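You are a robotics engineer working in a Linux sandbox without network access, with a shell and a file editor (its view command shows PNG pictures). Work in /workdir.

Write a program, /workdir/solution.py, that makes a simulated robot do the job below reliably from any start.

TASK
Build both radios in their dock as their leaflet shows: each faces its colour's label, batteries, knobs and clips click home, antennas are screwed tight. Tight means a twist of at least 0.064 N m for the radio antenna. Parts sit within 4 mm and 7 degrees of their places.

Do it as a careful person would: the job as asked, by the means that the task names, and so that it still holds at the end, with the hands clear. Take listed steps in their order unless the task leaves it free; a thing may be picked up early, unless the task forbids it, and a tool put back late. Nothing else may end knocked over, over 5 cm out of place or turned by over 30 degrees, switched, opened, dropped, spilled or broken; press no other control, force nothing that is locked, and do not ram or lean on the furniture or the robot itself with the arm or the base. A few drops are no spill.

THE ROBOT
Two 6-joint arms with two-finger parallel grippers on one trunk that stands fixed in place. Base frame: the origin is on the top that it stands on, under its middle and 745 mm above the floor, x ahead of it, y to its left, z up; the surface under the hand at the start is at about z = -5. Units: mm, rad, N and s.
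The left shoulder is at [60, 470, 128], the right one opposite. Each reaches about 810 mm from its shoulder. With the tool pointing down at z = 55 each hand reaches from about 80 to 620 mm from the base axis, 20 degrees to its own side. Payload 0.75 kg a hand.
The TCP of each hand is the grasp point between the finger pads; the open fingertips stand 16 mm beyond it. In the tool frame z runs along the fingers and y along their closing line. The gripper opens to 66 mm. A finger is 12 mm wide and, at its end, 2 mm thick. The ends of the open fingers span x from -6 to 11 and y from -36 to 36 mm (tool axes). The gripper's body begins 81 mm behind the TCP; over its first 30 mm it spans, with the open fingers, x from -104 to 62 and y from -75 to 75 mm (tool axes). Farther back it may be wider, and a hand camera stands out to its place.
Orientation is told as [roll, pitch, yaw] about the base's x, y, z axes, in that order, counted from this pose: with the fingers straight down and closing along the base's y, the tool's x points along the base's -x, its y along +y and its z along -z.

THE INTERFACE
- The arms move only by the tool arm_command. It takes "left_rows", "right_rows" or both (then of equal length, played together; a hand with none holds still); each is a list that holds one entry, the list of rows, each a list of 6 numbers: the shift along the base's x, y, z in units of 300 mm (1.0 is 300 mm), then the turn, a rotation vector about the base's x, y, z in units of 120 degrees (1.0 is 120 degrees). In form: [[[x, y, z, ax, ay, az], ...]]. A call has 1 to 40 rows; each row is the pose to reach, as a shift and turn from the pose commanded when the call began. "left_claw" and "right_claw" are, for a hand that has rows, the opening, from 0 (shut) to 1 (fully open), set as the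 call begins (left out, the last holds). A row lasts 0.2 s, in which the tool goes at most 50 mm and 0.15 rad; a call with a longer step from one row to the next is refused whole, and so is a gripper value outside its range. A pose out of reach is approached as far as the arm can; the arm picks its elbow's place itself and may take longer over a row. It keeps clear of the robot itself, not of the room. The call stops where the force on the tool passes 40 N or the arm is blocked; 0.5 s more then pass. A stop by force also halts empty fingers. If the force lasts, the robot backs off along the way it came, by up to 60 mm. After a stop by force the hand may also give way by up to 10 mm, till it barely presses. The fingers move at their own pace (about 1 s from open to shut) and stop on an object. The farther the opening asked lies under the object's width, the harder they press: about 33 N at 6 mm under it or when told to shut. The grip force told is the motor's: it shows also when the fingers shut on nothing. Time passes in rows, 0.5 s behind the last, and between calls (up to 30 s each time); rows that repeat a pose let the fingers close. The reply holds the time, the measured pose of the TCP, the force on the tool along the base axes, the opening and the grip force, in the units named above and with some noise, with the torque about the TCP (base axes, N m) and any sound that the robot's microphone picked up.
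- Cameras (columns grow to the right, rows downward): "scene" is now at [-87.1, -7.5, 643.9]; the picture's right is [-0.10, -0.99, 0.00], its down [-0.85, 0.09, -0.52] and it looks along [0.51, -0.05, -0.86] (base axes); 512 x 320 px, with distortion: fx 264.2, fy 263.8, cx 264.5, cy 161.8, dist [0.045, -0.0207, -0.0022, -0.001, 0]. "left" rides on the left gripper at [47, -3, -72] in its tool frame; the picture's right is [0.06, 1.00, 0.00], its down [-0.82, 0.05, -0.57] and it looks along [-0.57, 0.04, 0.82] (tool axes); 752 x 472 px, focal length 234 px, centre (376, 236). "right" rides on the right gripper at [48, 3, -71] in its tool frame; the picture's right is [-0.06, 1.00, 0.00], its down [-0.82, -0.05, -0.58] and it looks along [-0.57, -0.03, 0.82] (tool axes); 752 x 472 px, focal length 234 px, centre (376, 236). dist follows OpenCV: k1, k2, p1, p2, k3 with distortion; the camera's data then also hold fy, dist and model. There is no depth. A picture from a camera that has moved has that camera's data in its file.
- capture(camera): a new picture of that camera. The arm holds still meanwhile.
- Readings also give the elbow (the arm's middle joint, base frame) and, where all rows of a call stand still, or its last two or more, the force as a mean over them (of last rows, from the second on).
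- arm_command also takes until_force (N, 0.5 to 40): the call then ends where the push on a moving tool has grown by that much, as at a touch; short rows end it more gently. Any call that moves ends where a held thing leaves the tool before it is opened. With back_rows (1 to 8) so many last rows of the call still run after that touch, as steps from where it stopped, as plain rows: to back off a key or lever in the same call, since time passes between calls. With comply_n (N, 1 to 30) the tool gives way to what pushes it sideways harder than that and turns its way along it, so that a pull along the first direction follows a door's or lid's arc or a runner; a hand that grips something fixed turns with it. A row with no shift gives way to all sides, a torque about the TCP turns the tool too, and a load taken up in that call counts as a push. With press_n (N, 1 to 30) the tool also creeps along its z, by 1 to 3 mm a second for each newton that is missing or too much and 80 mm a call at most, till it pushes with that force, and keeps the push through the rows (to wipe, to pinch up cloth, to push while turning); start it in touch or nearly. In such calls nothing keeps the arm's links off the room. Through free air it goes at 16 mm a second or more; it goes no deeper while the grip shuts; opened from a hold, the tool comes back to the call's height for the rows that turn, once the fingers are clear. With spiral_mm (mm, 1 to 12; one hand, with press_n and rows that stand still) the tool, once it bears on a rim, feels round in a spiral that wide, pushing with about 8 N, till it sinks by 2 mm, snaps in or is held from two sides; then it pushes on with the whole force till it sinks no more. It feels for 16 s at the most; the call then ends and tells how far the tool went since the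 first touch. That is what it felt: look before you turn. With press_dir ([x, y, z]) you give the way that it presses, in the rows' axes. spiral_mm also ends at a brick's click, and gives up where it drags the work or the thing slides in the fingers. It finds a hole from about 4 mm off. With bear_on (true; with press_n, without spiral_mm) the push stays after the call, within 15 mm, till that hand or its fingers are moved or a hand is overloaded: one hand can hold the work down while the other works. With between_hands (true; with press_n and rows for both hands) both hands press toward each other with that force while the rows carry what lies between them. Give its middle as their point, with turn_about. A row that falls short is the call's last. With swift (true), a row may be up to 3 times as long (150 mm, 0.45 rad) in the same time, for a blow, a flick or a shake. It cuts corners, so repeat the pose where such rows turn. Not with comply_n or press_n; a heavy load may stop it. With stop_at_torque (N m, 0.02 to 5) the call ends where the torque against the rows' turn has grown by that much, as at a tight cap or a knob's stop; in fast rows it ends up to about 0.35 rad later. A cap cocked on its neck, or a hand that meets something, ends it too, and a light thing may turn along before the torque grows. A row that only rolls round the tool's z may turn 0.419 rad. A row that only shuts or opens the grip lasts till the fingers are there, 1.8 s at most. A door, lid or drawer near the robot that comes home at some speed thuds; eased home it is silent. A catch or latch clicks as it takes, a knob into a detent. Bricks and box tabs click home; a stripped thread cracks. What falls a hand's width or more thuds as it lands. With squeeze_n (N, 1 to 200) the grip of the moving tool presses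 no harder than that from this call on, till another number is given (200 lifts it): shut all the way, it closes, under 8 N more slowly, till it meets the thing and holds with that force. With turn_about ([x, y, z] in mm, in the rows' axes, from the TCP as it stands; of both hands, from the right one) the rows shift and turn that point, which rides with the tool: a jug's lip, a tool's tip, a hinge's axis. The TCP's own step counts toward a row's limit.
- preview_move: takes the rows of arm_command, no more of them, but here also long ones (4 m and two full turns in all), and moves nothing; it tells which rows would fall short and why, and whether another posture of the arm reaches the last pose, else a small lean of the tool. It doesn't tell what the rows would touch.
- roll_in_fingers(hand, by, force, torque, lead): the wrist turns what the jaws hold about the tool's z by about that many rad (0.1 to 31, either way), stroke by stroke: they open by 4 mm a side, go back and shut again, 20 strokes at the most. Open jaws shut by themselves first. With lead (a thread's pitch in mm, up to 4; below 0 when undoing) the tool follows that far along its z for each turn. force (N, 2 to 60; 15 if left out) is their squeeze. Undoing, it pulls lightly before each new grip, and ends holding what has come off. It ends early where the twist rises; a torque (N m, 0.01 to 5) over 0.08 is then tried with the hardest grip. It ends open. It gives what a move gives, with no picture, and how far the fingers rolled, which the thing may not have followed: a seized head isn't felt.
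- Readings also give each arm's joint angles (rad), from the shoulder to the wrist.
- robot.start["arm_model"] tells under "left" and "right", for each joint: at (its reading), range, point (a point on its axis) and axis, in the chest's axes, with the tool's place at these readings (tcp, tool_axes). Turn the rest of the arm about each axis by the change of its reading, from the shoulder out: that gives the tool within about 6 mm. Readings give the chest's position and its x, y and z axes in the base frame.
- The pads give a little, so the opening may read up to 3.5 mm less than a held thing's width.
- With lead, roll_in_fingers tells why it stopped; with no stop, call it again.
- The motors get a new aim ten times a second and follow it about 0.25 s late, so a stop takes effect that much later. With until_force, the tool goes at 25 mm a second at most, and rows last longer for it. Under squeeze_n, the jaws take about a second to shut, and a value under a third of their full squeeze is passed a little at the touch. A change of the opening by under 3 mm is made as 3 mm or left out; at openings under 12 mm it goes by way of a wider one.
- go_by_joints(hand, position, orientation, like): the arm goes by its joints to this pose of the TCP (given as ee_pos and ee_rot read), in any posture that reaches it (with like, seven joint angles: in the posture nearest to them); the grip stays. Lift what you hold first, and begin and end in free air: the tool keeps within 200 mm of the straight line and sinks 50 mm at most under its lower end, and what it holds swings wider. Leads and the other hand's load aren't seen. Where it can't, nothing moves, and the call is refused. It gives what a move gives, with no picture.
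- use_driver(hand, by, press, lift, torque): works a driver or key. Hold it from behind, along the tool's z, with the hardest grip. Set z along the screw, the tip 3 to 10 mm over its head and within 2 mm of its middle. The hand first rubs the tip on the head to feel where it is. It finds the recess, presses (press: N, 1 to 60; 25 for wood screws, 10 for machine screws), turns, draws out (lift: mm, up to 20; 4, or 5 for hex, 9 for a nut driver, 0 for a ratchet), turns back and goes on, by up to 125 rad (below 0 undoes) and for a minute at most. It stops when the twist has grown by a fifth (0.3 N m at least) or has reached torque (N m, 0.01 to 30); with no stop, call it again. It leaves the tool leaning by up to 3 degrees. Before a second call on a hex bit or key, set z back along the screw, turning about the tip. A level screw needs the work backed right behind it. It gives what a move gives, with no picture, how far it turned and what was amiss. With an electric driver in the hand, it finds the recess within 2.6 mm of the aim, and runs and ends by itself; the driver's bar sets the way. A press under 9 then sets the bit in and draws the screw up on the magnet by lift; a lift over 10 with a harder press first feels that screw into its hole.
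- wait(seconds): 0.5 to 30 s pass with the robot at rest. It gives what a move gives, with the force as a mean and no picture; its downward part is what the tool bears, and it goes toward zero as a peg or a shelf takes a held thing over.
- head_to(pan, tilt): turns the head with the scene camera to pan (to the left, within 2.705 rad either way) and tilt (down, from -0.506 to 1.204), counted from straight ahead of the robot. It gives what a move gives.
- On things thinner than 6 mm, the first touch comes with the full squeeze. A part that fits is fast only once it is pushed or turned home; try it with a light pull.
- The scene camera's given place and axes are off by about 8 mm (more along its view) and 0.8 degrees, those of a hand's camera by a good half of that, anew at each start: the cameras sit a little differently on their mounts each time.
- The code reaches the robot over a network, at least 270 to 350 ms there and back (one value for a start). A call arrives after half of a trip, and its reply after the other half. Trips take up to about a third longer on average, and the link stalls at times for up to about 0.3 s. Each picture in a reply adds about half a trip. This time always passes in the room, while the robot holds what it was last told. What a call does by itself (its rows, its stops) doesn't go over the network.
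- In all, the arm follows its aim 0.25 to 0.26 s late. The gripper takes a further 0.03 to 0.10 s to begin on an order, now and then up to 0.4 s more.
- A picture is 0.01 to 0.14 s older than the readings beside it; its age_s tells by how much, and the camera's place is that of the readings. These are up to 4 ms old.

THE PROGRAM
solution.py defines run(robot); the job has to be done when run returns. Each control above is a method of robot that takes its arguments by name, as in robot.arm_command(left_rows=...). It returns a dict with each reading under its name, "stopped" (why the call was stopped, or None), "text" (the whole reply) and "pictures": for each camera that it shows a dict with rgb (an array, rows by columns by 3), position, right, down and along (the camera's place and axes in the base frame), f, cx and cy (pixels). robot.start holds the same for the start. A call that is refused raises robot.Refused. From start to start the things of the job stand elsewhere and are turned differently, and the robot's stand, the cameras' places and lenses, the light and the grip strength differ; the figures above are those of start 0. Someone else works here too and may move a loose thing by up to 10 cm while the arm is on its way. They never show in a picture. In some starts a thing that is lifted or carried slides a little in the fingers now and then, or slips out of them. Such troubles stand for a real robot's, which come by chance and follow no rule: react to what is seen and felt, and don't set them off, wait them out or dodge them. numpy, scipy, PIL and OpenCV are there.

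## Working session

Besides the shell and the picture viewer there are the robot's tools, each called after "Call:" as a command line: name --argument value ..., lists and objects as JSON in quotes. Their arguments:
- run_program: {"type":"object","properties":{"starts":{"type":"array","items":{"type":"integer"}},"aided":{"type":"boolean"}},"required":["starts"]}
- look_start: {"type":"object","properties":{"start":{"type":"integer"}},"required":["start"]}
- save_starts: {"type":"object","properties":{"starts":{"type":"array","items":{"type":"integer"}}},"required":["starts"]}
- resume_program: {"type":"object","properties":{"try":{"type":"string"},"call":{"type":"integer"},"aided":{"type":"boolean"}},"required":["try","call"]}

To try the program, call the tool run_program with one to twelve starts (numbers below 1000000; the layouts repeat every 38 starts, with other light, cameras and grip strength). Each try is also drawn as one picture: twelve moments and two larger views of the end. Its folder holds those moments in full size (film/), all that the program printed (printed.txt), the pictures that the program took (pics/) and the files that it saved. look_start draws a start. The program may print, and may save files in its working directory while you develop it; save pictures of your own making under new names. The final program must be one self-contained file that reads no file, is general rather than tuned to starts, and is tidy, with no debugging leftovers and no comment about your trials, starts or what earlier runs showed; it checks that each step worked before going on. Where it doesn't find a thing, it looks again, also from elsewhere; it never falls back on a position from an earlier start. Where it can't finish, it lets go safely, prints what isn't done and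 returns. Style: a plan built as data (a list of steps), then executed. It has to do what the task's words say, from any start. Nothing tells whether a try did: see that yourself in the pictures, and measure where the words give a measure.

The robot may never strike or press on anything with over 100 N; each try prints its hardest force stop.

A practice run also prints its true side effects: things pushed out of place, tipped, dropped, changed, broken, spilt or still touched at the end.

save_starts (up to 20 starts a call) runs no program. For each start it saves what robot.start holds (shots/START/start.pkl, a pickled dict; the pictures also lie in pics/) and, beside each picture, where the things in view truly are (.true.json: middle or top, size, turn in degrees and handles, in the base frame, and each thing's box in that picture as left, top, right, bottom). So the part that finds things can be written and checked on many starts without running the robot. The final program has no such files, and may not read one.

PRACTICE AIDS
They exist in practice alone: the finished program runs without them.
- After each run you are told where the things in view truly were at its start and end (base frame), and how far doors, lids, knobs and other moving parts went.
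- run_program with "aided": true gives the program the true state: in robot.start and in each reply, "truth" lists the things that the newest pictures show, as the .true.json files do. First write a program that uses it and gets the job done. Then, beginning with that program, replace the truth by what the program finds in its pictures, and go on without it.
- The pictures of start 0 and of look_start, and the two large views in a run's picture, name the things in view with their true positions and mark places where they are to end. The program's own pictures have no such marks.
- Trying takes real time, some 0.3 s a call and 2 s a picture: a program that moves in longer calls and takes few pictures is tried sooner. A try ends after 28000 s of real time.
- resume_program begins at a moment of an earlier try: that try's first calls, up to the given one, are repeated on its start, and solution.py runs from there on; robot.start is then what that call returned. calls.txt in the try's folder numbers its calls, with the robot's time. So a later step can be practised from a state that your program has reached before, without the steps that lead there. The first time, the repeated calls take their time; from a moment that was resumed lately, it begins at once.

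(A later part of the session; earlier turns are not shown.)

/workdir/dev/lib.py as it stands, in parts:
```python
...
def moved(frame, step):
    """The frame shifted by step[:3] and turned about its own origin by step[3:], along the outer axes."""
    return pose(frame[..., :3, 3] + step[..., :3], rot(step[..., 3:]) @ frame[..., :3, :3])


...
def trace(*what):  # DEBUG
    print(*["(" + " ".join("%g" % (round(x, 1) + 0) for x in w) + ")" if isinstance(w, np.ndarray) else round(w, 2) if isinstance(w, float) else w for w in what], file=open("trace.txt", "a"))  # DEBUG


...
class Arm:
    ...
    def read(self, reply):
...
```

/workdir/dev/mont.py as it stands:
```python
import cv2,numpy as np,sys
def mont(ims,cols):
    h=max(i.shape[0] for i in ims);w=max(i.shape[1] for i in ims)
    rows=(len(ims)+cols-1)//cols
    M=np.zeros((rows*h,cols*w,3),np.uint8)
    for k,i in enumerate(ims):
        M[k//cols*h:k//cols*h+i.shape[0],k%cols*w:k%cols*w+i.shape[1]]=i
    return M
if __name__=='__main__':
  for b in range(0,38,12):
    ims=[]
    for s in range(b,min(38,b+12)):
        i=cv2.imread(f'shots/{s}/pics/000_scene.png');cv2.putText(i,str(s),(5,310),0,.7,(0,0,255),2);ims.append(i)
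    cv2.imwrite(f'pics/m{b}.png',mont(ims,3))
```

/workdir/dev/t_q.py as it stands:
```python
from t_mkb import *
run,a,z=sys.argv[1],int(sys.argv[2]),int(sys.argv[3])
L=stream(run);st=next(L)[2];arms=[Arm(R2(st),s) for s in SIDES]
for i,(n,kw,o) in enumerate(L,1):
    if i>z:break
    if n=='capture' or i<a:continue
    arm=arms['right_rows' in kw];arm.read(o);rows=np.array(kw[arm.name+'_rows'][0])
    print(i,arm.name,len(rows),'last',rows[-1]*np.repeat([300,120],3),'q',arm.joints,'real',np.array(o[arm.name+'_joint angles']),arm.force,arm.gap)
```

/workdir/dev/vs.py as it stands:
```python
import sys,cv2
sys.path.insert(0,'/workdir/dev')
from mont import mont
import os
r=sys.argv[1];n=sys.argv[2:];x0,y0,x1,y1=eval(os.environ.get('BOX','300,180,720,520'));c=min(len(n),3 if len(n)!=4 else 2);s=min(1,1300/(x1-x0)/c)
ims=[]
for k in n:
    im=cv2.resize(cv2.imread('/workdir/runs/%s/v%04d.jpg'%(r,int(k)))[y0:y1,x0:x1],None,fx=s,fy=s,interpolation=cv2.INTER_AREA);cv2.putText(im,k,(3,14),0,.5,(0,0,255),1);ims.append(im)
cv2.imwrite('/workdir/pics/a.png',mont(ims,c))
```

```bash
cd /workdir; grep -n -B8 -A6 '\[224 ' runs/034_start18/trace.txt | cut -c1-170; grep -n -B8 -A60 '\[352 ' runs/034_start18/trace.txt | grep -v -E 'confirm|trim' | cut -c1-150
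```

```text
100-cpu 82.12
101-saved state4.pkl at call 210
102-  found grey knob (-273.2 71 11.1) 0.71/0.90 tilt 1 hole -1.80 err 0.7
103-     rejected grey knob (-272.6 70.7 11.2) 0.70/0.88 tilt 3 hole -1.72 err 1.1
104-     rejected grey knob (-272.5 70.6 11.3) 0.69/0.86 tilt 5 hole -1.70 err 1.3
105-== grey knob -1 left 8.94 last (0 0 1) lean [1, 0] (14.8, 26.8, 2.0) 
106-  #219 grey knob 0.94 true (-273.5 71.2 -0.5) err (0.2 0 0.6) tilt 0/1
107-  confirm 0.59 36.53 -2.41
108:  [224 arm_command] stopped in row 2 (left hand): the force on the tool passed its limit at 50 N (the readings are from after the stop); the commanded pose is now the
109-! the left arm was stopped in row 2 (left hand): the force on the tool passed its limit at 50 N (the readings are from after the stop); the commanded pose is now the 
110-!! the left arm was stopped in row 2 (left hand): the force on the tool passed its limit at 50 N (the readings are from after the stop); the commanded pose is now the
111-== grey knob -1 left 10.12 last (0 0 1) lean [1, 0] (14.8, 26.8, 2.0) 
112-  #229 grey knob 0.94 true (-273.5 71.2 -0.5) err (0.3 0 0.6) tilt 0/1
113-  confirm 0.65 35.48 -2.39
114-  gripped 13.0 (0.5 0 -0.9 0.1 0 0)
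165-  #342 red knob 1.00 true (-175.1 -28.5 0) err (0 -1 -0.3) tilt 180/0
167-! the red knob lies the other way round
168-!! the red knob lies the other way round
169-== red knob -1 left 6.19 (-202.2 -78.2 7) (0.3 1 0) lean [45, 45] (14.2, 26.2, 3.0) 
170-  #344 red knob 0.78 true (-175.1 -28.4 17) err (0 -1.1 -0.2) tilt 180/180
172-  gripped 13.0 (0.5 0 0.1 0 -0.1 0)
173:  [352 arm_command] stopped in row 15 (left hand): the held thing left the tool; the commanded pose is now the measured one
174-! the left arm was stopped in row 15 (left hand): the held thing left the tool; the commanded pose is now the measured one
175-!! the left arm was stopped in row 15 (left hand): the held thing left the tool; the commanded pose is now the measured one
176-  found red knob (-184.1 -28.3 7.7) 0.79/1.00 tilt 91 hole 0.08 err 1.2
177-  found red knob (-184 -28.2 7.1) 0.80/0.94 tilt 89 hole 0.22 err 0.7
178-== red knob -1 left 6.15 (-200 -10 -0.3) (0 0 1) lean [46, 45] (14.2, 26.2, 3.0) 
179-  #374 red knob 0.99 true (-179.8 -20.9 6.7) err (0.4 -0.1 0.6) tilt 90/91
181-  gripped 13.0 (1.7 0 1.2 -0.1 0.7 0)
182-  #382 red knob 1.00 moved (-0.9 0.1 0.6 0 -1 0) true (-197.9 -8.9 34) err (-0.3 -0.4 -0.8) tilt 1/2
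183-  parked (-3.4 1.2 -1.2 0.1 0.6 0) (-2.7 1.8 10.5)
184-== red knob -1 left 1.88 last (0 0 1) lean [0, 1] (14.2, 26.2, 0.0) 
185-  #391 red knob 1.00 true (-203.1 -8.9 0) err (-0.2 -0.5 -0.3) tilt 0/0
187-  gripped 13.0 (0.8 0 -0.3 -0.1 0.5 0)
188-  #402 red knob 1.00 moved (0 0 -0.6 0 1 0) true (-31.6 -7.5 163) err (-0.2 -0.9 -0.4) tilt 1/2
189-  #402 yellow body 0.86 true (-51.4 1.3 19.5) err (0.5 0.2 0.5) tilt 0/1
190-  #404 red knob 0.85 moved (-0.1 0 -0.4 0 -5.1 0) true (-28.8 -8 140) err (0.5 -0.6 0.2) tilt 1/4
191-  #404 yellow body 0.84 true (-51.2 1.4 19.5) err (0.1 0.1 0.5) tilt 0/1
192-  entered (0.7 -0.4 -6.5) (1.4 -3.3 7.2)
193-  lowered (0.7 -0.4 1.2 0.2 -0.4 -0.2) (3.2 -7.5 13.6) inf
194-  pressed 12 0 (0.3 -0.2 0.8 0.3 -0.4 -0.1) (2.2 -7.2 18.3)
195-  [411 arm_command] heard: snap
196-  pressed 20 1 (0.4 -0.2 0 0.4 -0.4 -0.2) (0.3 -1.5 22.3)
197-  #415 red knob 0.82 true (-30.7 -8.7 130) err (-0.5 -0.5 -0.4) tilt 0/1
198-cpu 102.16
199-saved state7.pkl at call 415
200-== red knob 1 right 2.77 last (0 0 1) lean [5, 1] (14.2, 26.2, 0.0) 
201-  #418 red knob 0.83 true (14.5 100 0) err (0.4 0.5 -0.3) tilt 0/5
203-  gripped 13.3 (0.2 0 -0.4 0.1 -0.1 0)
204-  #428 red knob 0.95 moved (0.2 0 1 0 7.5 0) true (68.4 -8.7 169.1) err (0.2 -0.9 -1.6) tilt 5/7
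205-  #428 blue body 0.85 true (50.2 -0.5 19.5) err (-0.7 -0.3 0.5) tilt 0/1
206-  #430 red knob 1.00 moved (0.1 -0.1 0 0.1 1.3 0) true (70 -10 146) err (0.6 -1.3 -1.8) tilt 2/2
207-  #430 blue body 0.83 true (50.4 -0.6 19.5) err (-0.7 -0.3 0.5) tilt 0/1
208-  entered (-1.2 0.3 -6.1) (-0.3 0.9 3.4)
209-  lowered (-1.4 -0.2 -0.1 -0.1 0.1 -0.3) (3 4.7 4.6) inf
210-  pressed 12 0 (-1.1 -0.4 -0.8 -0.8 1 -0.8) (3 0.3 11.5)
211-  [435 arm_command] heard: snap
212-  pressed 20 1 (-0.5 -0.2 -1.9 -1.6 1.8 -1.4) (4.3 0.6 17.7)
213-  #439 red knob 1.00 true (68.3 -9.5 130) err (-0.1 -1.3 -0.3) tilt 0/0
214-cpu 103.43
215-saved state8.pkl at call 439
216-== clip -1 left 2.72 (-325 -28 7) (0 0 1) lean [42, 30] (30, 42, 0.5) 
217-  #442 clip 0.97 true (-270 -106.6 -7.3) err (-0.3 0.4 0.9) tilt 72/72
219-  gripped 28.8 (-0.5 0 -0.1 -0.1 -0.1 0)
220-  #449 clip 1.00 moved (0.1 0 0.4 -0.6 -0.3 0.1) true (-322.5 -17.8 42.5) err (0.2 -0.6 1.7) tilt 2/1
221-  parked (-0.5 1.1 1.3 0.5 0.1 0) (-2.6 0.9 27.1)
222-== clip -1 left 4.7 last (0 0 1) lean [0, 1] (30, 42, 3.0) 
223-  #458 clip 1.00 true (-325.4 -27 6.5) err (-0.2 -0.3 0.6) tilt 0/0
225-  gripped 28.8 (0.9 0 -0.9 0.3 0.1 0)
226-  #470 clip 0.95 moved (0.3 0 -1.5 0.2 0 0) true (-52 21.8 99.5) err (0.6 -0.6 0.9) tilt 1/1
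227-  #470 yellow body 0.82 true (-51.6 2 19.5) err (0.2 0.5 0.5) tilt 0/2
228-  #472 clip 0.97 moved (0 0 -0.1 0 0 0) true (-48.3 16.3 86.5) err (0.1 -0.7 0.2) tilt 2/2
229-  #472 yellow body 0.73 true (-51.9 1.5 19.5) err (0 0 0.5) tilt 0/1
230-  entered (0.5 -0.2 -5.3) (-0.3 5.3 9.8)
231-  lowered (0.2 0.2 1.7 0.1 -0.2 0.3) (-2.7 6.2 9) inf
232-  pressed 12 0 (0.4 0.7 1.5 0.1 -0.2 0) (1.5 -3.8 17.9)
233-  [477 arm_command] heard: snap
```

```bash
cd /workdir; (cd dev; python t_q.py 034_start18 220 226); grep -A70 'state9' runs/034_start18/trace.txt | grep -v -E 'confirm|trim' | cut -c1-150 | head -50;  grep -B22 -A3 '^!! the grey knob did not' runs/034_start9/trace.txt | grep -v -E 'confirm|trim' | cut -c1-150
```

```text
220 left 5 last [ -1.59   2.02 -30.13   1.05   0.06   0.29] q [-0.82 -0.01  2.23 -0.03  0.95  2.03] real [ 0.82 -0.01  0.    2.23  0.03  0.95 -2.03] [ 0.7 -0.9  3. ] 27.0
221 left 2 last [ 4.11 -3.34  4.15 -1.15 -1.12  0.18] q [-0.82 -0.01  2.23 -0.03  0.95  2.03] real [ 0.82 -0.01  0.    2.23  0.03  0.95 -2.03] [-1.8  3.1 -0.2] 27.0
222 left 2 last [ 1.7  -1.39 -0.28 -0.37 -0.44 -0.07] q [-0.82 -0.01  2.23 -0.02  0.94  2.03] real [ 0.82 -0.01  0.    2.23  0.02  0.94 -2.03] [-2.4  4.2  0.8] 27.0
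223 left 5 last [ -1.7    1.21 -23.32   1.1    1.19  -0.13] q [-0.82  0.02  2.23 -0.03  0.9   2.03] real [ 0.82  0.02  0.    2.23  0.02  0.9  -2.03] [-11.7  11.6  36.1] 24.5
224 left 2 last [-1.29  1.7  -5.32 -1.1  -1.24  0.04] q [-0.82  0.02  2.23 -0.03  0.9   2.03] real [ 0.82  0.02  0.    2.23  0.02  0.9  -2.02] [-0.4  1.4  5. ] 26.7
225 left 3 last [ 1.88 -2.02  4.18 -0.63 -0.59  0.  ] q [-0.82  0.02  2.23 -0.02  0.91  2.02] real [ 0.82  0.02  0.    2.23  0.02  0.91 -2.02] [-0.7  0.9 -3.1] 23.9
226 left 2 last [0. 0. 0. 0. 0. 0.] q [-0.82  0.02  2.23 -0.03  0.91  2.03] real [ 0.82  0.02  0.    2.23  0.03  0.91 -2.03] [ 0.3  0.2 -2.8] 32.9
saved state9.pkl at call 481
== clip 1 right 10.95 (283.8 -87.1 11.8) (-1 -0.1 0.1) lean [11, 11] (23.5, 33, 0) SKEW
  #484 clip 1.00 true (138 148.8 1.4) err (-0.3 0 1.9) tilt 87/86
  gripped 20.1 (0.4 0 -1.1 0 0.2 0)
  #491 clip 1.00 moved (-0.3 -0.3 1.2 -0.4 1 0.5) true (283.3 -94.1 52.9) err (-0.9 0.2 -0.3) tilt 86/87
  parked (0.4 -0.5 -0.6 0 -0.1 -0.1) (-0.4 0.3 8.2)
  found clip (250.8 -90.9 13.9) 0.59/0.68 tilt 87 err 0.5
== clip 1 right 9.39 (290.4 -55.6 12.2) (-1 -0.1 0.1) lean [18, 18] (0, 0, 0) SHOVE
  #505 clip 1.00 true (284.7 -87.8 11.8) err (-0.1 -0.3 0.4) tilt 87/87
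  shoved (5.7 32.5 0) (7.2 31.6 -1) (-2.6 -3.7 1.5) 0.0
  found clip (252.1 -68.6 14) 0.85/0.99 tilt 87 err 0.7
== clip 1 right 9.12 (310.3 -38.8 12.3) (-1 -0.3 0.1) lean [15, 15] (0, 0, 0) SHOVE
  #520 clip 0.98 true (285.3 -59.7 11.8) err (-0.3 -0.3 0.6) tilt 87/87
  shoved (25.3 21.2 0) (25.8 22.2 1.3) (3 3.4 -2.1) 0.0
  found clip (270.3 -54.7 14) 0.84/0.97 tilt 87 err 0.7
== clip 1 right 9.36 (185.2 22.4 11.8) (-0.3 -1 0.1) lean [3, 3] (23.5, 33, 0) SKEW
  #537 clip 1.00 true (303.7 -47.1 11.7) err (-0.3 -0.3 0.5) tilt 87/87
  gripped 20.1 (0.1 0 -1.4 -0.2 0 0)
  #544 clip 0.99 moved (0 0 -0.2 -0.8 -0.3 -0.3) true (192.6 21.4 45) err (-0.1 -0.9 1.2) tilt 87/88
  parked (0.2 0.5 0.9 0 0 0) (-1.3 -1 8.6)
  found clip (175.3 -8.8 14.2) 0.59/0.68 tilt 87 err 0.9
== clip 1 right 7.22 (210.8 44.8 12.6) (-0.3 -1 0) lean [17, 17] (0, 0, 0) SHOVE
  #558 clip 0.99 true (186 23.1 12) err (-0.4 0.5 0.7) tilt 87/87
  shoved (25.3 21.2 0) (18.6 21.3 3.5) (0.5 6.7 3.2) 0.0
  found clip (192.6 -3.4 13.5) 0.85/0.98 tilt 87 err 0.2
== clip 1 right 8.31 (237.7 45.3 11.5) (-0.6 -0.8 0.1) lean [12, 12] (0, 0, 0) SHOVE
  #573 clip 0.98 true (212.6 24.2 11.7) err (-0.3 0.1 0.1) tilt 87/87
  shoved (25.3 21.2 0) (25.6 20.1 -1.5) (-2.8 -2.3 0) 0.0
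  found clip (204.7 17.6 13.9) 0.86/0.99 tilt 87 err 1.0
== clip 1 right 7.88 (239.5 17.7 12) (-0.5 -0.8 0.1) lean [8, 8] (0, 0, 0) SHOVE
  #587 clip 0.97 true (223.8 46.7 11.6) err (-0.9 -0.6 0.4) tilt 87/87
  shoved (16.5 -28.6 0) (15.5 -27.8 -0.7) (4.8 4.4 -1.7) 0.0
  found clip (214.6 10.1 10.8) 0.87/0.99 tilt 90 err 0.7
== clip 1 right 5.88 (325 -32 7) (0 0 1) lean [52, 38] (30, 42, 1.5) 
  #605 clip 1.00 true (222.9 42.5 10.8) err (-0.1 0.5 0.2) tilt 90/90
  gripped 28.8 (-0.7 0 -1.1 -0.1 -0.4 0)
  #614 clip 1.00 moved (0.2 0 0.2 0.1 0.7 -0.1) true (323.3 -41.5 39.5) err (0.5 0.4 1.6) tilt 3/1
  parked (-0.5 1 1.3 0.5 0.1 0) (-0.7 0.8 18.1)
== clip 1 right 5.17 last (0 0 1) lean [0, 1] (30, 42, 3.5) 
  #623 clip 0.97 true (324.1 -31 6.5) err (0.4 0 0.6) tilt 0/0
  gripped 28.8 (-0.3 0 -2.4 -0.2 0 0)
  #630 clip 0.87 moved (-0.2 -0.1 -0.7 0.2 0.4 0.3) true (48.3 22.8 102.5) err (-0.3 -0.5 0.8) tilt 1/1
  #630 blue body 0.96 true (48.6 0 19.5) err (0 -0.5 0.6) tilt 0/1
  #632 clip 0.67 moved (0.2 0 -0.3 -0.1 -0.9 0) true (49.4 12.4 75.5) err (-0.3 -1.2 0.8) tilt 0/1
  #632 blue body 0.92 true (48.6 -0.2 19.5) err (0.1 -0.4 0.5) tilt 0/0
  entered (0.4 -0.8 -4.8) (1.3 1.9 2.1)
  lowered (0.3 -0.3 2.2 0.2 0.3 0.1) (2.7 3.2 5.8) inf
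  pressed 12 0 (0.8 -0.2 2 -0.1 0.3 -0.3) (5.7 6.8 12.7)
  [640 arm_command] heard: snap
  pressed 20 1 (1.2 0 0.8 -0.4 0.7 -0.7) (3.1 1.6 16.1)
  #337 grey knob 0.99 true (212.2 -88 6.5) err (-0.1 -0.6 0.8) tilt 90/90
  gripped 13.3 (0.3 0 -1.4 -0.1 0.3 0)
  #345 grey knob 0.99 moved (0 0 0.1 0 0.5 0) true (224.3 -69.8 34.5) err (-0.2 -0.9 0.7) tilt 1/1
  parked (0.6 -0.6 0.2 -0.2 -0.2 0) (-3.3 -4.4 11)
== grey knob 1 right 1.46 last (0 0 1) lean [0, 0] (14.8, 26.8, 0.0) 
  #352 grey knob 0.89 true (225.4 -69.7 -0.5) err (-0.3 -0.7 0.6) tilt 0/0
  gripped 13.3 (-0.8 0 -0.5 0 0.1 0)
  #360 grey knob 0.95 moved (-0.1 0 -1 0.2 -2.7 0) true (49.5 -7.3 161.5) err (-1 -0.3 1.3) tilt 0/3
  #360 blue body 0.80 true (50.4 0.6 19.5) err (-0.7 -0.4 0.5) tilt 0/0
  #362 grey knob 0.97 moved (0.1 0 -0.2 0.1 -0.4 0) true (50.8 -9.4 141.5) err (-1 -0.5 1.8) tilt 3/0
  #362 blue body 0.82 true (50.2 0.6 19.5) err (-0.7 -0.5 0.5) tilt 0/0
  entered (0.5 -0.1 -5.3) (4.2 9.5 2.2)
  lowered (0.5 0.2 2.4 0.3 0.1 0.2) (0.5 1.4 6.9) inf
  pressed 12 0 (0.5 0.3 2.1 0.7 -0.2 0.5) (-0.2 3.9 10.4)
  pressed 20 0 (0.8 -0.4 1.7 1.2 -0.7 0.7) (-2.1 1.5 18.4)
  pressed 28 0 (1.9 -0.1 -2.6 1.5 -1.8 1.2) (-0.6 3.5 22)
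  pressed 30 0 (1.4 0 -3.1 1.7 -2.3 1.2) (1.7 9.2 29.7)
  pressed 32 0 (1.4 0 -3.1 1.5 -2.3 1) (-3.5 -3.1 25)
  pressed 34 0 (1.3 0.1 -3.1 1.7 -2.6 1) (-3.7 -2.7 26)
! the grey knob did not click home
!! the grey knob did not click home
  on dock 254 0.73
  found grey knob (51.7 -8.7 142.6) 0.73/0.91 tilt 1 hole -1.62 err 0.3
== grey knob 1 right 2.41 last (0 0 1) lean [1, 0] (14.8, 26.8, 0.0) 
```

```bash
cd /workdir; grep -B7 -A3 '^!! the \(part\|ant\)' runs/034_start10/trace.txt | grep -v -E '^! ' | cut -c1-150;  grep -B5 -A3 '^!! the' runs/034_start29/trace.txt | grep -v -E '^! ' | cut -c1-150; grep -h -E 'post at|lowered.* [0-9.]+$' runs/034_*/trace.txt | awk '{printf "%s ", $NF} END {print ""}'; grep -h -E 'stroke|twists' runs/034_start12/trace.txt runs/034_start10/trace.txt | cut -c1-60
```

```text
  gripped 21.5 (0.9 0 0.1 -0.1 0.6 0)
  #90 blue body 0.09 moved (0 0 3.8 -0.4 0.4 0) true (6 27.8 43.5) err (36.5 -7.5 30.5) tilt 53/1
  #92 blue body 0.25 moved (0 0.2 20.6 -1 -0.5 0) true (17.5 10 31.5) err (37.9 -19.2 -0.5) tilt 72/1
trim 5 (0.8 -0.6 -2) (-0.9 -0.3 -0.5)
  entered (-0.6 -2.4 -1.1) (1.5 -5.2 3.2)
trim 4 (-0.3 0.2 1.8) (-0.1 0.2 0.4)
!! the part is not in the fingers
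  found blue body (16.2 15.3 70.9) 0.74/0.93 tilt 91 err 0.4
== blue body 1 right 1.74 (174.9 -50.2 -1.1) (0 0 1) lean [31, 60] (22, 34, 0.0) 
  #123 blue body 0.90 true (-24.7 57.9 71) err (0.3 0.3 0.3) tilt 90/91
--
  entered (-2.4 1.5 -2.8) (4.1 7.9 11.8)
  entered (-1.8 1 -2.9) (-3 -7 0.4)
  entered (-1.5 0 -7.8) (6.6 14 6)
  lowered (-1.4 -1.1 1 0 0.3 0) (4.8 11.8 8.7) 5.44
trim 5 (-1.3 0.6 3.6) (0.8 0.5 0.2)
  stroke 5.11 twist 0.024 (1.1 0.9 1.1) (-1.3 -2.8 0.8) 13.8
!! the part is not in the fingers
== antenna 1 left 2.7 last (0 0 1) lean [1, 1] (15, 27, 0.0) 
  #674 antenna 0.52 true (-70.7 -8.4 131) err (103.1 -1.3 -0.6) tilt 0/1
  confirm 0.07 39.64 
!! the antenna is not where it was
  found antenna (-59.2 -120.4 1.2) 0.66/0.89 tilt 83 err 1.5
  found antenna (-58.7 -121.1 2.9) 0.70/0.84 tilt 84 err 0.7
== antenna 1 left 6.94 (-100 -90 0) (0 0 1) lean [17, 75] (15, 27, 1.5) 
saved state7.pkl at call 355
== red knob 1 right 2.09 last (0 0 1) lean [6, 1] (14.2, 26.2, 0.0) 
  #358 red knob 0.00 true (240.9 31.4 0) err (-67.1 47.4 -0.2) tilt 0/6
  confirm -0.0 25.44 -1.44
!! the red knob is not where it was
  found red knob (240.6 31.6 8.3) 0.71/0.94 tilt 2 hole -1.09 err 0.8
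== red knob 1 right 1.94 last (0 0 1) lean [2, 1] (14.2, 26.2, 0.0) 
  #372 red knob 1.00 true (240.5 31.1 0) err (0.3 0.5 -0.3) tilt 0/2
6.8) 5.04 7.1) 5.44 5.8) 4.77 6.9) 4.96 7.6) 4.67 5.7) 0.94 4.71 6.7) 4.69 7.3) 3.79 7) 4.9 6.7) 0.41 0.32 4.88 5.9) 4.62 7.5) 4.71 8.4) 5.15 7.6) 5.01 8.3) 5.19 
  stroke 5.09 twist 0.044 (1.6 -2.1 0.7) (-2.1 1.2 -1) 13.8
  stroke 10.18 twist 0.005 (5.5 -9.7 6.4) (0.9 3.2 0.9) 13.8
  stroke 15.28 twist 0.060 (2.2 -3.6 -0.7) (-1.1 0.7 -0.7) 1
  stroke 19.17 twist -0.088 (4.4 -6.6 4.6) (-1.4 3.7 4.1) 12
  twists (6.9 4.3 4.2)
  stroke 21.17 twist -0.123 (3.5 -7.1 6.3) (-0.4 0.4 -1.4) 1
  twists (16.1 21.6 15.7)
  stroke 5.09 twist 0.030 (-4.5 -6.8 0.2) (1.8 0.6 -1.2) 13.
  stroke 10.19 twist -0.006 (1.6 3.4 1.4) (1.1 1.8 -0.5) 13.
  stroke 15.29 twist 0.053 (2.3 1.5 0) (0.2 1.9 4.3) 13.8
  stroke 18.84 twist -0.116 (-2.1 -2.6 0.6) (1.2 1.8 1.3) 13
  twists (8.4 9.2 18.1)
  stroke 5.08 twist -0.006 (0 -0.7 1.5) (0.5 1.1 -0.3) 13.8
  stroke 10.17 twist 0.018 (-3 4 -1.3) (0.3 0.7 -0.7) 13.8
  stroke 15.27 twist 0.011 (1.4 -2.4 1.7) (1.4 1.2 -0.5) 13.
  stroke 19.03 twist -0.049 (-1.3 1.2 -3.1) (-1.1 1.7 4.3) 1
  twists (9.3 6.7 5.1)
  stroke 21.03 twist -0.121 (-2.1 1.7 0.6) (0.8 0.6 0.2) 13.
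  twists (6.9 14 14.1)
  stroke 5.11 twist 0.024 (1.1 0.9 1.1) (-1.3 -2.8 0.8) 13.8
  stroke 5.08 twist 0.031 (2.7 -4.8 0.7) (1.1 0.4 1.2) 13.8
  stroke 10.19 twist -0.011 (-2.2 4.7 -0.6) (1.5 -0.4 1.8) 1
  stroke 15.28 twist 0.042 (-4.3 8.9 -0.7) (-1 0.2 -0.1) 13.
  stroke 17.28 twist -0.065 (2.9 -5.1 1) (0.4 2.1 -12.7) 13.
  twists (6.1 4.5 4.4)
  stroke 20.47 twist -0.083 (2.3 -5.4 2.2) (0.1 1.1 0) 13.8
  twists (11.1 10.7 10.9)
```

```bash
cd /workdir; grep -l -i crack runs/*/trace.txt runs/*/printed.txt 2>/dev/null; grep -h -B1 'twists' runs/03[0-4]_*/trace.txt runs/029_*/trace.txt | grep -v '^--' | awk '/stroke/{s=$2} /twists/{printf "%s:%s %s %s  ", s,$2,$3,$4}'; echo; grep -h 'stroke' runs/03[0-4]_*/trace.txt | awk '$2<16{s+=$4;q+=$4*$4;n++} END{print s/n, sqrt(q/n-(s/n)^2), n}'
```

```text
18.83:(15.7 16.3 17.3)  18.88:(18.2 11.2 13.2)  18.97:(16.7 18 24.9)  18.86:(19.6 16.9 14.8)  19.01:(15.6 14.4 19.6)  18.92:(15.7 15.4 24)  18.87:(9.4 0.3 0.4)  20.87:(14.7 15.4 18.1)  19.02:(13.8 17.1 13.6)  19.11:(6.4 -0.8 4.5)  21.11:(16.8 17.5 14.4)  19.17:(13.1 11.3 9.4)  19.17:(7.3 12 5)  21.17:(14.1 14 19.9)  19.02:(10.7 13.8 20.9)  19.09:(7.4 17.7 16.7)  19.01:(16.7 19.1 21.7)  19.14:(12.3 15.2 15.9)  18.87:(16.3 13.8 18)  20.47:(13.2 20.6 18.7)  19.15:(12 13.9 14)  19.02:(13 15 17.4)  19.03:(9.3 6.7 5.1)  21.03:(6.9 14 14.1)  17.28:(6.1 4.5 4.4)  20.47:(11.1 10.7 10.9)  18.84:(11.9 13 16)  18.9:(12.8 10.1 17.1)  19.17:(6.9 4.3 4.2)  21.17:(16.1 21.6 15.7)  18.84:(8.4 9.2 18.1)  18.77:(2.1 5.5 1.9)  20.77:(15.5 10.5 9.7)  18.81:(9.6 13.6 13.3)  18.89:(1.5 2.9 -0.9)  20.89:(8 11.1 5)  22.89:(13 13.9 18.8)  18.74:(9.3 12.9 15)  18.99:(11.4 9.5 2.3)  18.93:(9.8 14.3 15.4)  18.95:(8.5 6.3 3.2)  20.95:(12.8 13.3 12.3)  19.3:(14.6 10.8 7.9)  19.58:(14.6 9.6 11.6)  18.87:(14.6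 17.7 7.2)  18.88:(16.4 20.5 15.7)  19.15:(18.3 19.9 22.6)  18.93:(12.5 14.9 16.6)  19.5:(8.5 14.7 15.7)  18.87:(16.9 14.9 15.8)  19.02:(10.4 16.2 21.8)  19.01:(4.1 6.1 -1.1)  21.01:(14 14.8 12)  19.22:(8.4 14.7 12.7)  19.1:(15.7 18.7 15.4)  18.92:(11.1 13.2 11)  19.04:(15.6 11.8 15.8)  18.85:(13.1 18.9 19)  
0.0221386 0.0237045 101
```

```bash
cd /workdir/dev; python t_q.py 034_start10 84 90 | cut -c1-200; python vs.py 034_start10 90 92
```

```text
84 left 5 last [  1.46   0.02 -20.02   2.9    2.16   0.3 ] q [-0.85  0.92  0.65  0.03  1.57  1.83] real [ 0.85  0.92  0.    0.65 -0.04  1.57 -1.83] [-9.3  9.6 -1. ] 34.0
85 left 2 last [-0.66 -0.48  6.63 -0.67  0.16 -0.  ] q [-0.85  0.92  0.65  0.03  1.57  1.83] real [ 0.85  0.92  0.    0.65 -0.03  1.57 -1.83] [-2.9  3.7 -1.6] 34.0
86 left 2 last [0. 0. 0. 0. 0. 0.] q [-0.85  0.92  0.65  0.03  1.58  1.83] real [ 0.85  0.92  0.    0.65 -0.03  1.58 -1.83] [-7.   6.9 -0.4] 21.5
87 left 4 last [-0.36  0.72  9.77  0.48  0.24  0.1 ] q [-0.85  0.92  0.61  0.03  1.62  1.83] real [ 0.85  0.93  0.    0.61 -0.03  1.62 -1.83] [-8.1  8.5 -3.7] 21.5
88 left 5 last [-1.18  1.6  38.33 -4.97 -4.58 -0.28] q [-0.85  0.79  0.78  0.03  1.49  1.83] real [ 0.85  0.79  0.    0.78 -0.03  1.49 -1.83] [ 10.6 -12.8  -0.9] 21.5
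89 left 40 last [-139.79  -46.85   29.62   11.85   -2.12 -119.93] q [-1.08  0.68  0.83  0.06  1.62 -2.55] real [ 1.07  0.68  0.    0.84 -0.06  1.62  2.55] [ 14.1 -14.1   3.7] 23.0
```

View /workdir/pics/a.png

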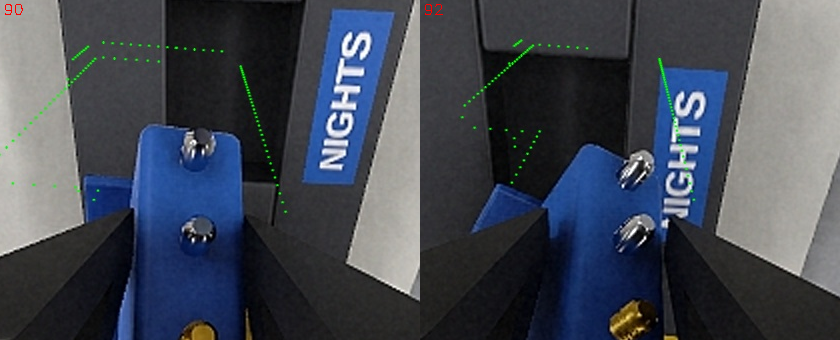

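```bash
cd /workdir; python - <<'EOF'
import glob,re,numpy as np,collections
D=collections.defaultdict(list);H=[]
for f in glob.glob('runs/0[23]*/trace.txt'):
    if f[5:8]<'029':continue
    L=open(f).read().split('\n')
    for i,l in enumerate(L):
        m=re.match(r'\s+#(\d+) ([a-z ]+) ([\d.]+) moved.*err \(([^)]*)\)',l)
        if m:
            e=np.linalg.norm([float(x) for x in m.group(4).split()]);D[m.group(2)].append(float(m.group(3)))
            if float(m.group(3))<.6 or e>3.2:print(f[5:-10],l.strip()[:150])
            m2=re.match(r'\s+#%s ([a-z ]+) ([\d.]+) true.*err \(([^)]*)\)'%m.group(1),L[i+1])
            if m2:
                e=np.linalg.norm([float(x) for x in m2.group(3).split()]);H.append(float(m2.group(2)))
                if float(m2.group(2))<.6 or e>2.5:print('   HOST',f[5:-10],L[i+1].strip()[:150])
for k,v in D.items():print(k,len(v),np.percentile(v,[0,1,5,50]))
print(len(H),np.percentile(H,[0,1,5,50]))
EOF
```

```text
032_start12 #761 grey knob 0.89 moved (5.4 -0.1 3.2 0.1 -0.1 -0.1) true (99.5 -90.1 34.5) err (0 0 -7.4) tilt 2/0
029_start2 #197 grey knob 0.59 moved (-0.4 0 1.9 0 0 0) true (-234.5 -3.3 44.5) err (-0.4 -0.1 -3.9) tilt 92/90
034_start11 #330 red knob 0.58 moved (0.3 0 -0.1 0 4.7 0) true (-31.5 -8.8 139) err (-0.3 -0.8 0.7) tilt 1/5
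032_start18 #63 yellow body 0.17 moved (0 0.1 0.3 0.4 -5.6 0.4) true (-133.7 91.9 26.7) err (-17.4 12.8 16.6) tilt 26/5
032_start18 #109 yellow body 0.50 moved (-0.4 0 0 0.3 0.5 -0.7) true (-146.8 -13.3 34.5) err (-2.9 3.1 2.3) tilt 7/0
029_start6 #520 antenna 0.83 moved (0.3 0 3.7 0 -2.1 0) true (-64.6 -9 146) err (-1.2 -0.3 -3.9) tilt 1/1
029_start3 #469 clip 1.00 moved (1.3 0 -0.4 0 -0.1 0) true (-323.4 -23.1 43.5) err (-0.3 3.6 2.5) tilt 3/1
   HOST 029_start3 #621 blue body 0.55 true (49.5 -0.1 19.5) err (-0.8 -0.1 0.5) tilt 0/2
030_start34 #592 clip 0.57 moved (-0.5 0 0.6 -0.1 1.8 -0.1) true (-51 14.4 82.6) err (-0.2 0 -0.7) tilt 2/3
   HOST 034_start13 #184 blue body 0.34 true (43.3 1.2 23.5) err (6.8 1.3 -3.5) tilt 8/0
032_start9 #196 blue body 0.44 moved (-5.2 0 5.9 -0.8 -10.8 0.1) true (58.9 0.6 30.7) err (-3 -0.9 31.4) tilt 38/27
032_start9 #385 blue body 0.44 moved (-0.4 -0.1 4.6 -1.1 -8.7 -1.2) true (130.4 -33.7 36.5) err (3.9 -0.4 20.8) tilt 11/11
032_start9 #458 battery 0.29 moved (-1 0.1 -1.5 0.5 3.3 -0.6) true (-221.4 33.8 36.6) err (-1 -19.2 -2.2) tilt 32/5
032_start9 #848 battery 0.20 moved (-0.6 0 -1.2 0 -0.2 0) true (-219.1 27 56.8) err (5.1 1.9 2.5) tilt 90/89
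032_start9 #1004 grey knob 0.59 moved (0.4 0 0.2 0 0.3 -0.1) true (174.4 -69.7 34.5) err (-0.1 0 -0.7) tilt 0/1
032_start11 #517 grey knob 0.96 moved (-0.1 0 11.6 -0.1 -0.4 0) true (-45.8 -8.3 162.5) err (-2.8 -0.8 -10.8) tilt 2/0
032_start11 #519 grey knob 0.93 moved (0 0 -0.3 0 -0.2 0) true (-44.9 -8.3 149.5) err (-3.5 -0.6 -10.2) tilt 2/1
032_start11 #532 grey knob 0.78 moved (0.1 0 0.2 0 1.7 0) true (-150.3 115 48.5) err (0.1 -4.5 -13.4) tilt 50/2
030_start15 #326 grey knob 0.93 moved (0.4 -0.1 6.8 0.1 2.4 0) true (-51.9 -9.7 165.5) err (1.9 -1.3 -4.9) tilt 0/3
030_start15 #328 grey knob 1.00 moved (0.1 0 1.1 0 0.6 0) true (-52.8 -10.4 143.5) err (2.1 -0.3 -4.4) tilt 2/1
034_start21 #420 red knob 0.85 moved (-0.4 0 3 0 1.2 0) true (5.4 -168.2 33.3) err (-0.4 0 -3.7) tilt 92/89
029_start0 #74 yellow body 0.58 moved (-6.7 0.1 14.2 -0.4 -4.2 0.2) true (-220.1 -31 37.7) err (0.8 -2.4 -16.9) tilt 6/5
032_start14 #199 yellow body 0.27 moved (-0.1 0 18 0.5 0.4 0.1) true (-165.5 -34.7 9.5) err (-11.9 6.1 5.1) tilt 16/1
032_start14 #229 yellow body 0.23 moved (-0.3 0.4 12.3 -0.7 -1 -0.5) true (-137.6 -33.4 34.6) err (-11.7 4.2 6.4) tilt 13/4
032_start14 #384 yellow body 0.39 moved (0.6 -0.2 18.8 1.1 2.3 0) true (-146.1 -45.1 17.6) err (-1.8 -1.6 4.2) tilt 1/3
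032_start14 #457 blue body 0.67 moved (2.3 0.1 18.7 -0.6 0.1 0.1) true (297 11.9 15.5) err (-0.6 -0.7 4.4) tilt 1/1
032_start14 #829 grey knob 0.90 moved (-1.3 0 5.7 0 1.4 0) true (-177.2 -39.5 47.3) err (-0.7 0.2 -6.6) tilt 83/89
032_start17 #103 blue body 0.38 moved (-0.4 -0.1 13.9 -0.4 -1.1 -0.7) true (154.8 -69.8 14.5) err (16.2 -0.3 6.7) tilt 18/1
032_start17 #381 grey knob 0.93 moved (-2.6 0 -1.5 0 0.2 0) true (-98.3 -90.3 32.5) err (0.8 0.2 3.4) tilt 1/0
033_start22 #85 blue body 0.17 moved (0.1 0 7.2 -0.4 0.2 0.2) true (76 0.2 48.5) err (-25.3 -1 12.9) tilt 33/1
033_start22 #87 blue body 0.30 moved (0.3 -0.1 5.7 -0.2 -4.9 -0.1) true (66 1.6 47.9) err (-30.2 -1 6.7) tilt 35/7
032_start19 #107 blue body 0.74 moved (-0.7 0 24.6 -0.6 2.3 -0.6) true (114.4 128.1 11.5) err (0.8 -0.6 3.8) tilt 1/2
032_start19 #178 blue body 0.52 moved (2.8 0 20.6 -0.5 -0.9 -0.3) true (108.9 131.8 7.8) err (-1.3 1.5 10.3) tilt 11/12
033_start21 #278 red knob 0.55 moved (-0.1 0 0.1 0 0.1 0) true (-31.1 -8.9 142) err (0.8 -1.2 -2.4) tilt 1/1
034_start10 #90 blue body 0.09 moved (0 0 3.8 -0.4 0.4 0) true (6 27.8 43.5) err (36.5 -7.5 30.5) tilt 53/1
034_start10 #92 blue body 0.25 moved (0 0.2 20.6 -1 -0.5 0) true (17.5 10 31.5) err (37.9 -19.2 -0.5) tilt 72/1
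034_start10 #403 red knob 0.97 moved (-0.5 0 0.9 0 -1.9 0) true (-32.2 -9.6 147) err (2.2 0.7 -3.5) tilt 3/2
034_start29 #147 battery 0.61 moved (-2.7 0 -3.1 -0.1 1.8 0.4) true (152.3 -48.4 53.7) err (6.6 2.6 1.5) tilt 91/89
yellow body 122 [0.17   0.2384 0.683  0.87  ]
blue body 113 [0.09   0.1796 0.44   0.91  ]
battery 282 [0.2    0.7639 0.91   0.99  ]
grey knob 279 [0.59   0.7412 0.87   0.98  ]
red knob 136 [0.55  0.594 0.71  0.985]
clip 165 [0.57   0.6892 0.87   0.95  ]
antenna 107 [0.71   0.7706 0.79   0.88  ]
598 [0.34 0.65 0.7  0.83]
```

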